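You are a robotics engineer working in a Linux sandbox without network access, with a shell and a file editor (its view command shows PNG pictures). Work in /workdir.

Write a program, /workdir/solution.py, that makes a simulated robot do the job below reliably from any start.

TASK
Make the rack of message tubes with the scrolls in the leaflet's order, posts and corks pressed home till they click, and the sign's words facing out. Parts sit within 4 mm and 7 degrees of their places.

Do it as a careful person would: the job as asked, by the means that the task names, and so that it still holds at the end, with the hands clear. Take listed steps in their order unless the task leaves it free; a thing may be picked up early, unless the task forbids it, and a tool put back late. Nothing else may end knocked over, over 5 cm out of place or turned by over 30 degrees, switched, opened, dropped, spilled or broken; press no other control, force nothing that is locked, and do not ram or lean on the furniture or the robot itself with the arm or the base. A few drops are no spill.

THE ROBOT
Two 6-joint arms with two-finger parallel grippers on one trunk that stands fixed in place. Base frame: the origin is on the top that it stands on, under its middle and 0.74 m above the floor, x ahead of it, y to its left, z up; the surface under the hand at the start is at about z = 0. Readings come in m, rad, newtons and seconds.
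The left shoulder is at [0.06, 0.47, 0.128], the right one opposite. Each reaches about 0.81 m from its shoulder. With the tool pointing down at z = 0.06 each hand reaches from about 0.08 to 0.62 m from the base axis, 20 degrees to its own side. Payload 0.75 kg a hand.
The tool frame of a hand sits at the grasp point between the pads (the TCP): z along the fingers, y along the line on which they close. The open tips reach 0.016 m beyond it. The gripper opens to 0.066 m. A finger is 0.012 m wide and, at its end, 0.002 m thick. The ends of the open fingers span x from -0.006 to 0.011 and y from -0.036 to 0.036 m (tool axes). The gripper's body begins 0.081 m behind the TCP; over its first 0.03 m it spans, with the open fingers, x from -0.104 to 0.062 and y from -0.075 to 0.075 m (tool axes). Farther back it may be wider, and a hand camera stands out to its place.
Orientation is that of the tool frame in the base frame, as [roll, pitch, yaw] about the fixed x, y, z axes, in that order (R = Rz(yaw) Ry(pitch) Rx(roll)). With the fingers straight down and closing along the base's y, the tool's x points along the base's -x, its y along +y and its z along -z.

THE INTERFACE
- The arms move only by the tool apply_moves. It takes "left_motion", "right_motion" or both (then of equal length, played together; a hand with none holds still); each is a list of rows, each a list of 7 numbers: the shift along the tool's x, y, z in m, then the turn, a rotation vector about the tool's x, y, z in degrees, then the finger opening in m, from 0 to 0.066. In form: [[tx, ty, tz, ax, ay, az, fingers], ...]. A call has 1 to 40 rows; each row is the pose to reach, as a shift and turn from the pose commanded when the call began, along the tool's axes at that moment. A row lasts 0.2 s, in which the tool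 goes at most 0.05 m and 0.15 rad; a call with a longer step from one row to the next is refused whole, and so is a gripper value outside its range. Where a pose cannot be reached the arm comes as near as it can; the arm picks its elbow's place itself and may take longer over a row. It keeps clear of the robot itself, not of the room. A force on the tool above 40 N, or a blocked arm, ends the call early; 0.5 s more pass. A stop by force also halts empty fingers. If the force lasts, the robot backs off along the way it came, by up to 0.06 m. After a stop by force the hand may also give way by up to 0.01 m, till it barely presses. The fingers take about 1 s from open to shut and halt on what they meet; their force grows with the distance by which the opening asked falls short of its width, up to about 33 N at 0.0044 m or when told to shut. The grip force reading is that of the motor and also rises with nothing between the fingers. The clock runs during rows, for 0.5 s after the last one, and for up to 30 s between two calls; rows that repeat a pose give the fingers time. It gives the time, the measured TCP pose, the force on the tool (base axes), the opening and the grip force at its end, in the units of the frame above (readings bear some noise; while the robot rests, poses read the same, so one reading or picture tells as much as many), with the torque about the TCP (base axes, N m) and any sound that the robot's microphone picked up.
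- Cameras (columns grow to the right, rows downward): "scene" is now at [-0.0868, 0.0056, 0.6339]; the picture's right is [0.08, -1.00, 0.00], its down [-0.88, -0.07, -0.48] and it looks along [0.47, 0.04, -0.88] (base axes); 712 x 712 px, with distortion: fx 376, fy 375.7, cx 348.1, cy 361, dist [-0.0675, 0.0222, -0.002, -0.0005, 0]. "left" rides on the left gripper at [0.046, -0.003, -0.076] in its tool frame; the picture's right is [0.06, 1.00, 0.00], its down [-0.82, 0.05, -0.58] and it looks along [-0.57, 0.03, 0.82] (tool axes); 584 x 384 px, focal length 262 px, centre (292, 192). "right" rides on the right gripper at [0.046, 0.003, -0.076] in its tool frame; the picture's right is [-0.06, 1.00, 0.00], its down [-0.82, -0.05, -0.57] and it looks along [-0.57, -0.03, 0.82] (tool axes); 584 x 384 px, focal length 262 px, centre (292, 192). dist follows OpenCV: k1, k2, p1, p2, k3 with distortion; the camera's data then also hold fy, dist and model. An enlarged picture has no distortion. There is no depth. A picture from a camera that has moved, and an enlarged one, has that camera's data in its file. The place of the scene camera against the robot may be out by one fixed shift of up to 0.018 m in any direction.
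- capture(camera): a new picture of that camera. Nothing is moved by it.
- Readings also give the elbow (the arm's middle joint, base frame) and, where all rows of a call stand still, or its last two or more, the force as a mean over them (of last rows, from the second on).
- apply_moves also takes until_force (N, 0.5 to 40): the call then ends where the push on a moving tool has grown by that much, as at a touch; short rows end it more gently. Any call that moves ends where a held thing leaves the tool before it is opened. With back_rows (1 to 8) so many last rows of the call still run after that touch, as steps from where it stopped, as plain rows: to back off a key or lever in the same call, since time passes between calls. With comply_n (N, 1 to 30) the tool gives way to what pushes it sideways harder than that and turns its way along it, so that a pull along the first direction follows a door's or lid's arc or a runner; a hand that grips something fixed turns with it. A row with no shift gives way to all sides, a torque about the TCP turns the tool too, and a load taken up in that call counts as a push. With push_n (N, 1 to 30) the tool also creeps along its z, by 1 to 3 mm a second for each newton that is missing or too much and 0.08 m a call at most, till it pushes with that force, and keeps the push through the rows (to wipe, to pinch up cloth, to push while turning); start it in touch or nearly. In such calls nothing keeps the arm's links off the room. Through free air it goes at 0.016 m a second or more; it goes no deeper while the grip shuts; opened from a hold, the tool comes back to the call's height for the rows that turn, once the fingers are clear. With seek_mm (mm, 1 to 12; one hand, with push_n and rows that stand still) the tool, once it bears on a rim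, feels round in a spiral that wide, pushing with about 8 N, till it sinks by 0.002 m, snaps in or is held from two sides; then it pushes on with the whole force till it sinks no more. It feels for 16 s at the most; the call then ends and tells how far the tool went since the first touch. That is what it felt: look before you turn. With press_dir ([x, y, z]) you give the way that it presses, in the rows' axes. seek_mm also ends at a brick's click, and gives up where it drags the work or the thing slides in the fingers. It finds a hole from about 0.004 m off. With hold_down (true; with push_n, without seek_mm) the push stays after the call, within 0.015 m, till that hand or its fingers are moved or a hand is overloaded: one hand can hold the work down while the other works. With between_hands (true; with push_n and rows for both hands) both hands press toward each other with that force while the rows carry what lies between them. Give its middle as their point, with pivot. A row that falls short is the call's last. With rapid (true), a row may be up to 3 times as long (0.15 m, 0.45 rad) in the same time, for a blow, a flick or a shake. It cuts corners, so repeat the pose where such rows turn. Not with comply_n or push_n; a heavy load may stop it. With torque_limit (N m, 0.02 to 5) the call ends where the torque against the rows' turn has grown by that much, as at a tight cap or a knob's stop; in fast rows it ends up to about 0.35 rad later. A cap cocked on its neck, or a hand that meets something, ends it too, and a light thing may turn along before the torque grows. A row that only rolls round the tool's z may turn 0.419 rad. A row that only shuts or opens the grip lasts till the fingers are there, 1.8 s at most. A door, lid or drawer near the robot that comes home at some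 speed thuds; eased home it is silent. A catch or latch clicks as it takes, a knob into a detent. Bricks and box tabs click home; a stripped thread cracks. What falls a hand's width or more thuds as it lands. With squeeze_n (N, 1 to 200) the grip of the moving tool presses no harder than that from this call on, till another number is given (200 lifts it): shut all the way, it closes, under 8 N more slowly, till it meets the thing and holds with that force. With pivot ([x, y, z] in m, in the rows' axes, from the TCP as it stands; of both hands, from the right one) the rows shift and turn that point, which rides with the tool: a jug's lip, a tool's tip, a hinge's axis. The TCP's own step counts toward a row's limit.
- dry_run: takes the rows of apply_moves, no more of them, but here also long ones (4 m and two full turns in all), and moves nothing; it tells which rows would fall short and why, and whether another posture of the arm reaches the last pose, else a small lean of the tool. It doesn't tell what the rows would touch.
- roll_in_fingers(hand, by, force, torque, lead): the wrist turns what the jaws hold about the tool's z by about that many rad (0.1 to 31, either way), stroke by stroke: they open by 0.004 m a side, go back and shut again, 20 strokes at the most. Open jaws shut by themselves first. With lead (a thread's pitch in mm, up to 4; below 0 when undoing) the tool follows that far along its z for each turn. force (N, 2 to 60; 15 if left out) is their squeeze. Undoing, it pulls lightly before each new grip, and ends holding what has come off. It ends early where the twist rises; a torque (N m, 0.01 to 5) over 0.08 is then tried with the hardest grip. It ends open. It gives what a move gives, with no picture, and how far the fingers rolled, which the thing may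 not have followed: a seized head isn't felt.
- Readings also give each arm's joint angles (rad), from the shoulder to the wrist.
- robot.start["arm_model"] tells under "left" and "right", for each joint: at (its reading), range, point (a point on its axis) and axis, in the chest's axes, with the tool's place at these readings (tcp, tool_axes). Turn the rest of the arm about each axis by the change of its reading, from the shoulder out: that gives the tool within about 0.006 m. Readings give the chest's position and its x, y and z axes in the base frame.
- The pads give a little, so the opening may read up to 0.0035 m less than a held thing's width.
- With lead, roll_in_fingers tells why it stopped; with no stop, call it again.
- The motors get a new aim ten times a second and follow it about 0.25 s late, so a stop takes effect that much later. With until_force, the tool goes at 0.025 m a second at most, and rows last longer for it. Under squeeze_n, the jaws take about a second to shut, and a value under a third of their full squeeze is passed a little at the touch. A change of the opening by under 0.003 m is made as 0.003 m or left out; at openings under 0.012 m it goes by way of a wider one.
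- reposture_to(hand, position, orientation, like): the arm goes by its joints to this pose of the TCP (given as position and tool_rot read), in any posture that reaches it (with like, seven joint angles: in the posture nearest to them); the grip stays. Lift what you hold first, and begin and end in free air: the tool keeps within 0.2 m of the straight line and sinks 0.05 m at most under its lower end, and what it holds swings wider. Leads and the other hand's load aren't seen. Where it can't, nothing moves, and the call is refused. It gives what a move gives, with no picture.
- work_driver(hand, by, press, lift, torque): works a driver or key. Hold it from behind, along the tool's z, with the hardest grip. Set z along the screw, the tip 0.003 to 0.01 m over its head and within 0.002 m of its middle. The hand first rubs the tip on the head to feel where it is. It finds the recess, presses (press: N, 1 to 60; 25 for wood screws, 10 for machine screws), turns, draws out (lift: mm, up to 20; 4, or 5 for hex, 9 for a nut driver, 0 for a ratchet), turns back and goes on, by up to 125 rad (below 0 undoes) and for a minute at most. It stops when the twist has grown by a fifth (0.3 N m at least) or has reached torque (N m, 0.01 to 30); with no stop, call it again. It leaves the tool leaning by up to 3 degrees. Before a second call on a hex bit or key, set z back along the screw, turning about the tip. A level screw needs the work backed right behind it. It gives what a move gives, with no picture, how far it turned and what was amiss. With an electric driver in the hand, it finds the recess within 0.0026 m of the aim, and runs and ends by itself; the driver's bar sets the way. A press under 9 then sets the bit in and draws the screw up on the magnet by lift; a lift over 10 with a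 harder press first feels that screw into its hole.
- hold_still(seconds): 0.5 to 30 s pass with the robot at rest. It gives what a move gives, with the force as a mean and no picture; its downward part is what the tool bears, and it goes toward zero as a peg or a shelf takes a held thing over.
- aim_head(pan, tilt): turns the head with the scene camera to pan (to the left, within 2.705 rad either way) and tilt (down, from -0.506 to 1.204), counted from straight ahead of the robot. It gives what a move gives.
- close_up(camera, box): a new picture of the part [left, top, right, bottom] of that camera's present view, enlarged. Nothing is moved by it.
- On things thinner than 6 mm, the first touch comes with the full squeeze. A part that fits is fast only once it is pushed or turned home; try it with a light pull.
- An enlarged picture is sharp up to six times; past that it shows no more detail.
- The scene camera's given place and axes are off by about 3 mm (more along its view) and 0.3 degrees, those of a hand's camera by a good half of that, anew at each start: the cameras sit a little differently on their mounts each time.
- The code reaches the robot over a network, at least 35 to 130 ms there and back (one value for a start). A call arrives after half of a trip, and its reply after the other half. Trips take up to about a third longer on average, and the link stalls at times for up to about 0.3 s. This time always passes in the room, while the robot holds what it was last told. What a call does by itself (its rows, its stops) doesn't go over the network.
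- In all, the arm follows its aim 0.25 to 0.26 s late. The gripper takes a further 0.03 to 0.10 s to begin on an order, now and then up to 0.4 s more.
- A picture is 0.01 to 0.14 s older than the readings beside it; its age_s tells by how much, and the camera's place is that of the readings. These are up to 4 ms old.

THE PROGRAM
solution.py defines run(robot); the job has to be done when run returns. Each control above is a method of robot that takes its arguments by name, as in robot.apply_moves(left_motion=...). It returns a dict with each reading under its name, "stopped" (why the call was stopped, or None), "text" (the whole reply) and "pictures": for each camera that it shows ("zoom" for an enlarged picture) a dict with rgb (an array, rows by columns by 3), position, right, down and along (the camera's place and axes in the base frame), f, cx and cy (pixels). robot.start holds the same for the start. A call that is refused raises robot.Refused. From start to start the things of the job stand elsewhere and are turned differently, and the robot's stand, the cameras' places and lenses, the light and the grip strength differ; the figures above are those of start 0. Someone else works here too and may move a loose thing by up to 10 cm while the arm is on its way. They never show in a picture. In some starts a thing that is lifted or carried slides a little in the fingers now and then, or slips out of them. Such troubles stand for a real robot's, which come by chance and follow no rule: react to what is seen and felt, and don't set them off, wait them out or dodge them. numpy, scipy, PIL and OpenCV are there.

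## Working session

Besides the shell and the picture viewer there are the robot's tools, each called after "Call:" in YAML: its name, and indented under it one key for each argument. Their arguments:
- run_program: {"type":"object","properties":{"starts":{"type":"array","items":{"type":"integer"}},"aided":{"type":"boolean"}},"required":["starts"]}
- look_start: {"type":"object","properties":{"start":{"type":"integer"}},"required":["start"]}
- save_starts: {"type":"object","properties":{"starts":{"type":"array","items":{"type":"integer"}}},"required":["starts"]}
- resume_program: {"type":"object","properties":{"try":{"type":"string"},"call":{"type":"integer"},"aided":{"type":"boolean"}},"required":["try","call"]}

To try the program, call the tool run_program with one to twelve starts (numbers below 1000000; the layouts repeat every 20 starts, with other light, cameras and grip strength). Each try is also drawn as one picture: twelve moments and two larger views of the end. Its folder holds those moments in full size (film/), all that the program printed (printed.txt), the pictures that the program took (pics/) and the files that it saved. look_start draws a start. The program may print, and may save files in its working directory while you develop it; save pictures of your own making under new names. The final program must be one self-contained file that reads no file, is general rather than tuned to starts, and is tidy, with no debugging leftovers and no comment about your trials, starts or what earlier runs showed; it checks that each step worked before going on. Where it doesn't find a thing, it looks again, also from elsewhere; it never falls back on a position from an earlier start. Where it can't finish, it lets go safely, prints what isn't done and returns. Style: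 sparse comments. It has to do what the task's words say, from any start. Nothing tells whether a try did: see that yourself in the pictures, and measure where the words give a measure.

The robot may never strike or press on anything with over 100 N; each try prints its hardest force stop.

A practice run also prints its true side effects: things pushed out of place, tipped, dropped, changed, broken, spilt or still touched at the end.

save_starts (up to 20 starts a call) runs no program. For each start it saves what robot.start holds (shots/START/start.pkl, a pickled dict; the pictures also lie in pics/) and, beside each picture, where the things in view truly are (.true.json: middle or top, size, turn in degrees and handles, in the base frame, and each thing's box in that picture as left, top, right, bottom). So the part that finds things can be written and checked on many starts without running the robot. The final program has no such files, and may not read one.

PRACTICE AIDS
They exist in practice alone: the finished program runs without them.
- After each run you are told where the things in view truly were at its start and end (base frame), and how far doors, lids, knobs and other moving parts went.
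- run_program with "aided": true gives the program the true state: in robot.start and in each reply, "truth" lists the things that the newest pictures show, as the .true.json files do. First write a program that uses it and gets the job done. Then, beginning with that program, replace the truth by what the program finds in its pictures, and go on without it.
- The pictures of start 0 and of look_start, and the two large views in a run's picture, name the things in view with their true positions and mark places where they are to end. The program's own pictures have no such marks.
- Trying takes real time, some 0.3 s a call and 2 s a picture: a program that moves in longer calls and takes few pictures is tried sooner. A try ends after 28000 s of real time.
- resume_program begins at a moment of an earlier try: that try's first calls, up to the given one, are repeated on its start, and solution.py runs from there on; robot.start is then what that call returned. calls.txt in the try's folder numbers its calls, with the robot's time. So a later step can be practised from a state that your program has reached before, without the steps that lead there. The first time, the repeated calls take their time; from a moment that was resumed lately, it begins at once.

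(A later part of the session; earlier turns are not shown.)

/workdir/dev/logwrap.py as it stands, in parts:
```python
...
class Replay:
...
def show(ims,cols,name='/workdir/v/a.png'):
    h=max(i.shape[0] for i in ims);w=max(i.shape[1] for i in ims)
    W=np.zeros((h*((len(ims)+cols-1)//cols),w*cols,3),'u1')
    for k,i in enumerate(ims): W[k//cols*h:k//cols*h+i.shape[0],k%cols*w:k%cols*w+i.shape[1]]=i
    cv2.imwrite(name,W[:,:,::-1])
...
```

View /workdir/runs/017_start1/film.png

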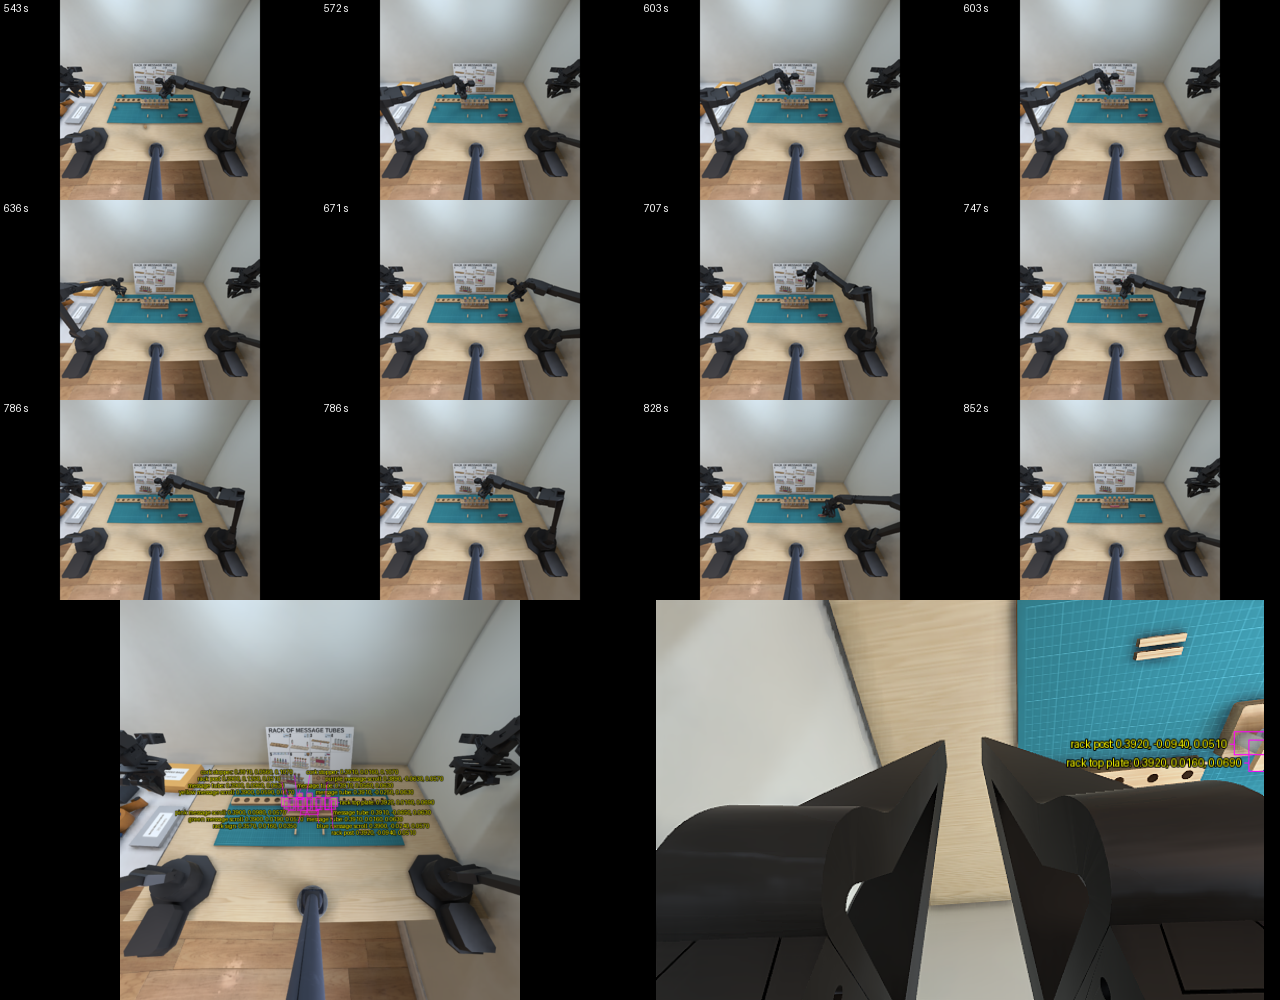

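```bash
cd /workdir; awk '/STEP 18/,/STEP 19/' runs/017*/notes.txt | grep -E "fit|sink" | cut -c1-100 | head -34; python3 - <<'EOF'
import cv2,numpy as np
d='/workdir/runs/017_start1/'
ims=[]
for n in (136,160,185):
    a=cv2.imread(d+'o%04d.jpg'%n); ims.append(cv2.resize(a[30:230,190:390],None,fx=2.5,fy=2.5,interpolation=cv2.INTER_CUBIC))
a=cv2.imread(d+'o0226.jpg'); b=cv2.imread(d+'o0226s.jpg')
top=np.hstack(ims); bot=np.zeros((712,1500,3),'u1'); bot[:384,:584]=a; bot[:,600:1312]=b
cv2.imwrite('/workdir/v/a.png',np.vstack([top,bot]))
EOF
```

```text
[127]   fit cork r7 [ 0.1 -0.2  0.3  1.4 -0.1  0. ] 0.904 
[130]   sink 1 [-0.6 -0.1 -0.4  3.1  1.5  2.9] push 1.6 snap
[136]   fit cork r4 [-0.4 -0.4 -1.5  0.4  0.8 -0. ] 0.494 
[136]   fit cork r12 [  0.4   1.   -1.2  44.3 -25.   -0. ] 0.562 
[136]   fit base r5 [ 0.1  0.1 -0.2 -0.5 -0.1 -0.5] 0.684 
[136]   fit tube r4 [ 0.2 -0.   0.   6.  -1.5  0. ] 0.504 
[139]   sink 2 [-0.8  3.2  2.5 10.5 -2.9  3.1] push 5.0 
[143]   sink 3 [-0.6 -0.2  2.7  3.8 -0.6  2.9] push 5.0 
[147]   sink 3 [ 0.1 -0.7  2.6  4.2 -4.1  0.4] push 5.1 
[149]   sink 1 [-0.2 -0.3  2.6  3.3 -1.4  2.8] push 4.6 
[153]   sink 3 [-0.8 -0.4  2.8  2.9 -2.3  4.6] push 4.5 
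[156]   sink 2 [ 0.8  0.2  2.7  4.7 -3.2  4.6] push 5.6 
[160]   fit cork r4 [-0.1  0.1  0.2 -2.   0.5 -0. ] 0.553 
[160]   fit cork r12 [-0.  -0.   0.1 -8.1  4.7 -0. ] 0.552 
[160]   fit base r5 [-0.2 -0.   0.2 -0.1 -0.3  0.4] 0.685 
[160]   fit tube r4 [ 0.  -0.5  0.6  0.2 -0.3  0. ] 0.533 
[163]   sink 2 [ 0.6  0.7  1.6  3.5 -1.5  0.8] push 3.7 
[166]   sink 2 [-0.8  1.3  1.7  3.7 -2.9 -5.4] push 3.0 
[170]   sink 3 [ 0.6 -1.8  1.7 -0.3 -4.8 -2. ] push 3.0 
[174]   sink 3 [ 0.7  1.8  1.7  3.1 -3.7 -1.6] push 5.1 
[178]   sink 3 [-2.   0.6  2.   2.1 -1.7 -1.4] push 3.1 
[181]   sink 2 [ 1.4 -1.7  1.9  0.9 -3.2  0.3] push 3.9 
[185]   fit cork r4 [-0.  -0.1  0.1 -0.  -0.5 -0. ] 0.536 
[185]   fit cork r12 [  0.4   0.7  -0.9  30.5 -20.6   0.1] 0.51 
[185]   fit base r5 [ 0.2  0.1 -0.   0.1 -0.2  0.6] 0.687 
[185]   fit tube r4 [-0.   0.1  0.4 -5.8 -0.3 -0. ] 0.504 
[188]   sink 2 [ 0.9  0.4  2.3  3.1 -3.7  0.9] push 5.0 
[192]   sink 3 [-0.2  2.4  2.3  6.5 -7.5  0.7] push 4.5 
[196]   sink 3 [ 0.3 -1.5  2.3  1.1 -4.7 -1.4] push 4.5 
[199]   sink 2 [ 1.1  1.1  0.4  1.1  0.3 -0.8] push 2.0 
[207]   fit cork r7 [ -0.7  -1.6  -0.9  28.  -15.8   0.1] 0.85 
[210]   sink 1 [ 0.3  0.2  8.6 -0.7  1.6 -4.6] push 2.9 
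```

View /workdir/v/a.png

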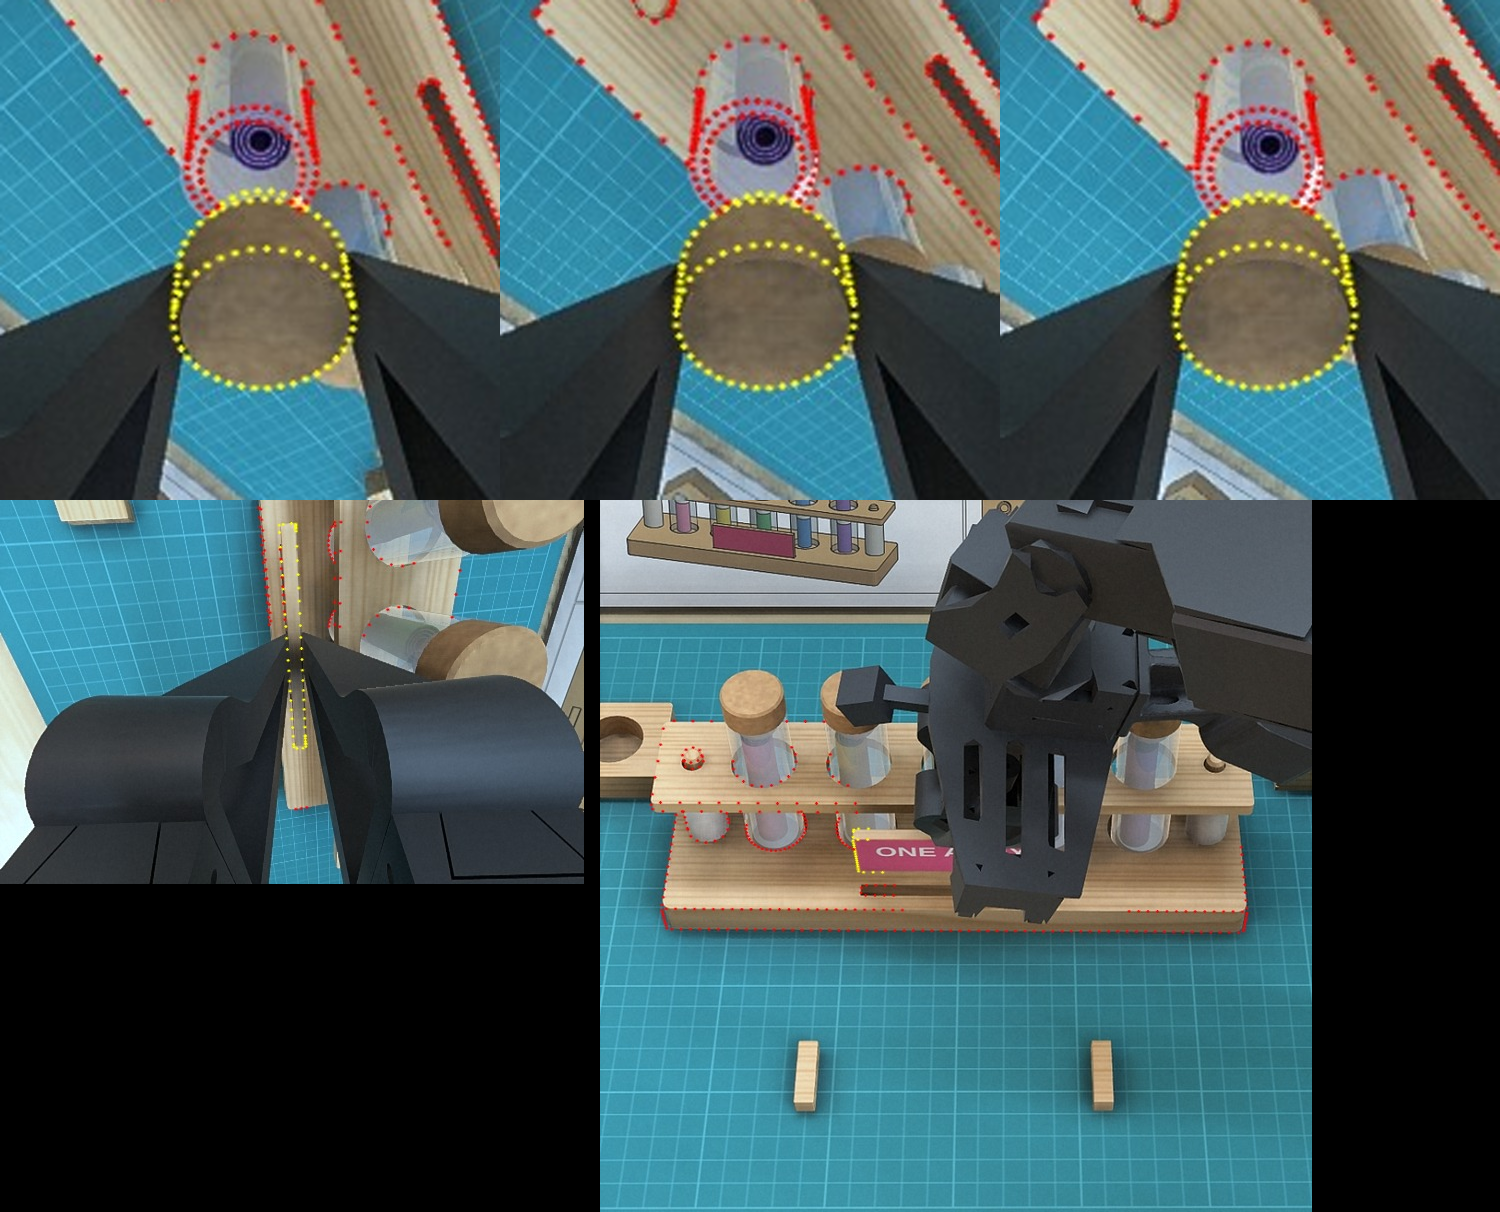

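```bash
cd /workdir; python3 - <<'EOF'
import cv2,numpy as np,glob,sys
sys.path.insert(0,'dev'); import logwrap
ims=[]
def crop(d,n,box,k):
    r=logwrap.Replay('/workdir/runs/'+d); p=list(r.get(n)['pictures'].values())[0]['rgb']
    x,y,w=box; return cv2.resize(p[y:y+w,x:x+w],(k,k),interpolation=cv2.INTER_CUBIC)
ims=[crop('017_start1',127,(240,60,100),500),crop('017_start1',207,(240,60,100),500),crop('017_start1',135,(240,95,100),500),
 crop('015_start3',386,(290,185,90),500),crop('015_start3',407,(90,240,90),500),crop('015_start0',88,(530,330,100),500)]
logwrap.show(ims,3)
EOF
```

```text
(no output)
```

View /workdir/v/a.png

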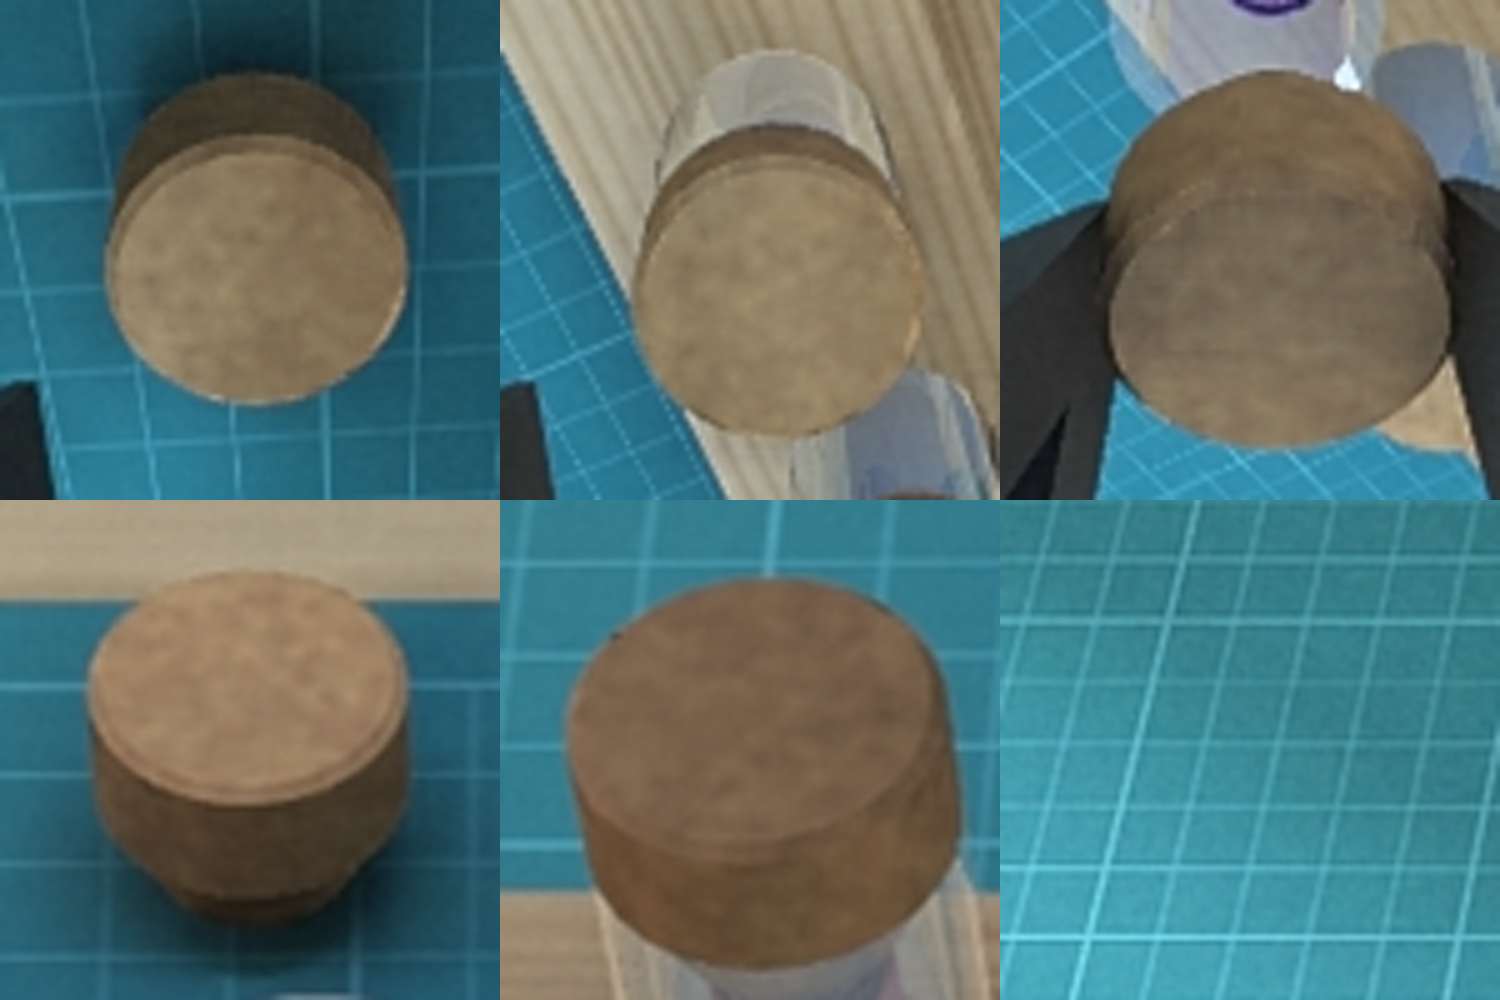

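```bash
cd /workdir; wc -l src/*.py dev/*.py; cat build.py; ls runs | tail -30
```

```text
   114 src/a_geometry.py
   157 src/b_things.py
   206 src/c_view.py
   306 src/d_find.py
   232 src/e_arm.py
   167 src/f_plan.py
   156 src/g_site.py
   153 src/h_hands.py
   237 src/i_job.py
   124 dev/core.py
    91 dev/devtail.py
    70 dev/hand.py
    16 dev/io_.py
    23 dev/kin.py
    50 dev/logwrap.py
     9 dev/pics.py
    39 dev/see.py
    14 dev/t1.py
    12 dev/t10.py
     8 dev/t11.py
    16 dev/t12.py
    13 dev/t2.py
    17 dev/t3.py
    17 dev/t4.py
    31 dev/t5.py
    34 dev/t5b.py
    14 dev/t6.py
    12 dev/t7.py
    24 dev/t8.py
    28 dev/t9.py
    29 dev/u1.py
    12 dev/u10.py
     8 dev/u11.py
    19 dev/u2.py
    10 dev/u3.py
    19 dev/u4.py
    12 dev/u5.py
    12 dev/u6.py
    12 dev/u7.py
    15 dev/u8.py
    21 dev/u9.py
    36 dev/x1.py
    17 dev/x2.py
    30 dev/x3.py
    31 dev/x4.py
  2673 total
import sys,glob
tail=sys.argv[1:] 
files=sorted(glob.glob('/workdir/src/[a-y]_*.py'))+tail
open('/workdir/solution.py','w').write(''.join(open(f).read() for f in files).rstrip()+'\n')
005_start2
005_start3
005_start4
005_start5
005_start6
005_start7
005_start8
005_start9
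006_start0
006_start5
007_start1
008_start0
008_start2
008_start3
009_start4
009_start5
010_start0
010_start1
010_start3
011_start3
012_start0
012_start1
013_start0
013_start1
014_start1
015_start0
015_start1
015_start3
016_start1
017_start1
```

```bash
cd /workdir; cat src/a_geometry.py src/b_things.py
```

```text
"""Builds the rack of message tubes that the leaflet shows.

All poses are in the frame of the cutting mat (origin on the table under its middle). The mat's
printed grid tells where each camera truly is, and the hand cameras so calibrate the arms.
"""
import copy

import cv2
import numpy as np
from numpy.linalg import inv, norm
from scipy.spatial.transform import Rotation

UP = np.array([0.0, 0.0, 1.0])
DEG = np.pi / 180


class Setback(Exception):
    """Something didn't go as planned; a new look and a new try may mend it."""


class Trouble(Exception):
    """The job can't go on."""


# ---------------------------------------------------------------- geometry

def unit(v):
    return v / (norm(v, axis=-1, keepdims=True) + 1e-12)


def turn(axis, angle):
    angle = np.asarray(angle, float)
    i, j = (axis + 1) % 3, (axis + 2) % 3
    R = np.zeros(angle.shape + (3, 3))
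    R[..., axis, axis] = 1
    R[..., i, i] = R[..., j, j] = np.cos(angle)
    R[..., j, i], R[..., i, j] = np.sin(angle), -np.sin(angle)
    return R


def rot(vector):
    return Rotation.from_rotvec(np.array(vector, float)).as_matrix()


def frame(p=(0, 0, 0), R=np.eye(3)):
    p = np.asarray(p, float)
    T = np.zeros(np.broadcast_shapes(p.shape[:-1], R.shape[:-2]) + (4, 4))
    T[..., :3, :3], T[..., :3, 3], T[..., 3, 3] = R, p, 1
    return T


def nudged(T, x):
    return frame(T[..., :3, 3] + x[..., :3], rot(x[..., 3:6]) @ T[..., :3, :3])


def offset(A, B):
    """The nudge that takes pose B to pose A."""
    R = A[..., :3, :3] @ np.swapaxes(B[..., :3, :3], -1, -2)
    return np.concatenate([A[..., :3, 3] - B[..., :3, 3], Rotation.from_matrix(R).as_rotvec()], -1)


def lifted(T, dz):
    return frame(np.multiply.outer(dz, UP)) @ T


def levelled(T, z):
    return frame([*T[:2, 3], z], turn(2, np.arctan2(T[1, 0], T[0, 0])))


def carry(T, points):
    return points @ np.swapaxes(T[..., :3, :3], -1, -2) + T[..., None, :3, 3]


def lattice(*axes):
    return np.stack(np.meshgrid(*axes, indexing='ij'), -1).reshape(-1, len(axes))


def segment(a, b, step):
    """Edges are rows of a point and a direction."""
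    a, b = np.array(a, float), np.array(b, float)
    n = max(2, int(norm(b - a) / step))
    return np.c_[a + (b - a) * (np.arange(n)[:, None] + 0.5) / n, np.tile(unit(b - a), (n, 1))]


def rectangle(x, y, half_x, half_y, z, step):
    corners = [(x + i * half_x, y + j * half_y, z) for i, j in ((-1, 1), (-1, -1), (1, -1), (1, 1))]
    return np.vstack([segment(corners[k - 1], corners[k], step) for k in range(4)])


def circle(x, y, r, z, step):
    a = np.linspace(0, 2 * np.pi, max(8, int(2 * np.pi * r / step)), endpoint=False)
    return np.c_[x + r * np.cos(a), y + r * np.sin(a), z + 0 * a, -np.sin(a), np.cos(a), 0 * a]


def placed(T, edges):
    return np.c_[carry(T, edges[:, :3]), edges[:, 3:] @ T[:3, :3].T]


def solve(residual, prior, scale, x=None, rounds=4):
    """Robust least squares with a prior about zero; gives the solution and the data's information."""
    x = np.zeros(len(prior)) if x is None else x
    for _ in range(rounds):
        r = residual(x)
        J = np.stack([(residual(x + e * 1e-5) - r) / 1e-5 for e in np.eye(len(x))], 1)
        w = 1 / (1 + (r / scale) ** 2) ** 2 / scale ** 2
        info = J.T @ (J * w[:, None])
        x = x - np.linalg.solve(info + prior, J.T @ (w * r) + prior @ x)
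    return x, info


def weights(*sigmas):
    return np.diag(1 / np.hstack(sigmas) ** 2)


# ---------------------------------------------------------------- the things of the job

MAT_HALF, MAT_TOP = np.array([0.16, 0.40]), 0.010
GRID_PITCH = 0.010
ROW_X, POCKETS, STUDS = 0.008, np.arange(2, -3, -1) * 0.040, (0.110, -0.110)
SLOT_X = -0.026
BASE_HEIGHT, POCKET_DEPTH, SLOT_DEPTH = 0.016, 0.006, 0.008
POST_BODY = 0.040

# A solid is (radius or box half sizes, bottom, top); a hole is (x, y, radius) in the top face.
SOLIDS = {
    'post': [(0.009, 0, POST_BODY), (0.004, POST_BODY, 0.050)],
    'tube': [(0.012, 0, 0.085)],
    'cork': [(0.009, 0, 0.009), (0.0127, 0.009, 0.021)],
    'scroll': [(0.0065, 0, 0.066)],
    'plate': [((0.022, 0.125), 0, 0.006)],
    'sign': [((0.0025, 0.040), 0, 0.030)],
    'base': [((0.036, 0.125), 0, BASE_HEIGHT)],
    'tube block': [((0.022, 0.125), 0, 0.016)],
    'scroll block': [((0.018, 0.115), 0, 0.022)],
    'leaflet': [((0.001, 0.2125), 0, 0.302)],
}
HOLES = {
    'tube': [(0, 0, 0.0096)],
    'plate': [(0, y, 0.0133) for y in POCKETS] + [(0, y, 0.0042) for y in STUDS],
    'base': [(ROW_X, y, 0.0132) for y in POCKETS],
    'tube block': [(0, k * 0.050, 0.0135) for k in range(-2, 3)],
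    'scroll block': [(0, k * 0.047, 0.0075) for k in range(-2, 3)],
}
ROUND = ('post', 'tube', 'cork', 'scroll')


class Thing:
    """A thing with its origin at its bottom; it moves along with its bearer, a hand or another thing."""
    home = False

    def __init__(self, kind, pose, hue=None):
        self.kind, self.hue = kind, hue
        self.bearer, self.seat, self.riders = None, pose, []
        self.solids = SOLIDS[kind]
        self.length = self.solids[-1][2]
        self.radius = max(np.ravel(s[0])[0] for s in self.solids)

    @property
    def pose(self):
        return self.bearer.pose @ self.seat if self.bearer else self.seat

    @pose.setter
    def pose(self, T):
        self.seat = inv(self.bearer.pose) @ T if self.bearer else T

    def rest_on(self, bearer, pose):
        self.bearer = bearer
        self.pose = pose

    def at(self, x=0.0, y=0.0, z=0.0):
        return self.pose[:3] @ [x, y, z, 1]

    @property
    def middle(self):
        return self.at(z=self.length / 2)

    @property
    def standing(self):
        return self.pose[2, 2] > 0.9

    def hides(self, eye, points, grow=-0.0003):
        """Which of the points the thing hides from the eye."""
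        back = inv(self.pose)
        P = carry(back, points)
        d = carry(back, eye[None]) - P
        d = np.where(abs(d) < 1e-9, 1e-9, d)
        hidden = np.zeros(len(P), bool)
        for size, bottom, top in self.solids:
            spans = [((bottom - grow - P[:, 2]) / d[:, 2], (top + grow - P[:, 2]) / d[:, 2])]
            if self.kind in ROUND:
                a = (d[:, :2] ** 2).sum(1)
                b = (d[:, :2] * P[:, :2]).sum(1) / a
                s = np.sqrt(np.maximum(b * b - ((P[:, :2] ** 2).sum(1) - (size + grow) ** 2) / a, 0))
                spans.append((-b - s, -b + s))
            else:
                spans += [((-h - grow - P[:, k]) / d[:, k], (h + grow - P[:, k]) / d[:, k])
                          for k, h in enumerate(size)]
            spans = np.sort(spans, 1)
            hidden |= np.maximum(spans[:, 0].max(0), 0) < np.minimum(spans[:, 1].min(0), 1)
        return hidden

    def contour(self, eye, step=0.002):
        """The edges that show from the eye, in the thing's own frame."""
        e = carry(inv(self.pose), eye[None])[0]
        edges = [circle(*hole, self.length, step) for hole in HOLES.get(self.kind, [])]
        for size, bottom, top in self.solids:
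            if self.kind in ROUND:
                spread = np.arccos(min(1, size / (norm(e[:2]) + 1e-9)))
                sides = [size * np.array([np.cos(a), np.sin(a)])
                         for a in np.arctan2(e[1], e[0]) + np.array([-spread, spread])]
                edges += [circle(0, 0, size, z, step) for z in (bottom, top)]
            else:
                sides = lattice([-1, 1], [-1, 1]) * size
                edges += [rectangle(0, 0, *size, z, 2 * step) for z in (bottom, top)]
            edges += [segment((*p, bottom), (*p, top), step) for p in sides]
        if self.kind == 'base':
            edges.append(rectangle(SLOT_X, 0, 0.0026, 0.0403, self.length, 2 * step))
        edges = np.vstack(edges + [placed(t.seat, t.contour(eye, 2 * step)) for t in self.riders])
        if self.kind == 'tube':
            return edges
        return edges[~self.hides(eye, carry(self.pose, edges[:, :3]), -0.0001)]

    def corners(self):
        """Points whose hull is the thing, in its own frame."""
        rims = [circle(0, 0, size, z, 0.006) if self.kind in ROUND else rectangle(0, 0, *size, z, 0.008)
                for size, *ends in self.solids for z in ends]
        return np.vstack(rims)[:, :3]

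    def footprints(self):
        """Rows of x, y, yaw, half length, half width, corner radius, top."""
        if self.kind in ROUND and abs(self.pose[2, 2]) > 0.9:
            return [(*self.at(z=(bottom + top) / 2)[:2], 0, 0, 0, r, max(self.at(z=bottom)[2], self.at(z=top)[2]))
                    for r, bottom, top in self.solids]
        if self.kind == 'leaflet':
            yaw, half = np.arctan2(-self.pose[0, 1], self.pose[1, 1]), self.solids[0][0][1]
            return [(*(self.at(z=z)[:2] + [0.1, 0]), yaw, 0.1, half, 0, self.at(z=z + 0.03)[2])
                    for z in np.arange(0, self.length, 0.03)]
        P = carry(self.pose, self.corners())
        (x, y), (w, h), angle = cv2.minAreaRect(P[:, :2].astype('f4') * 1000)
        return [(x / 1000, y / 1000, angle * DEG, w / 2000, h / 2000, 0, P[:, 2].max())]


def hidden_by(things, eye, points, grow=-0.0003):
    hidden = np.zeros(len(points), bool)
    for thing in things:
        hidden |= thing.hides(eye, points, grow)
    return hidden


def distances(footprints, points):
    """Distance of each point from the nearest of the upright columns."""
    nearest = np.full(points.shape[:-1], 1.0)
    lo, hi = points.reshape(-1, 3).min(0), points.reshape(-1, 3).max(0)
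    for x, y, yaw, half_x, half_y, r, top in footprints:
        reach = np.hypot(half_x, half_y) + r + 0.04
        if top + 0.04 < lo[2] or (lo[:2] - reach > (x, y)).any() or (hi[:2] + reach < (x, y)).any():
            continue
        dx, dy = points[..., 0] - x, points[..., 1] - y
        c, s = np.cos(yaw), np.sin(yaw)
        u, v = abs(c * dx + s * dy) - half_x, abs(c * dy - s * dx) - half_y
        side = np.hypot(np.maximum(u, 0), np.maximum(v, 0)) + np.minimum(np.maximum(u, v), 0) - r
        above = points[..., 2] - top
        d = np.hypot(np.maximum(side, 0), np.maximum(above, 0)) + np.minimum(np.maximum(side, above), 0)
        nearest = np.minimum(nearest, d)
    return nearest


def floor_at(xy):
    return np.where((abs(xy[..., :2]) < MAT_HALF).all(-1), MAT_TOP, 0.0)
```

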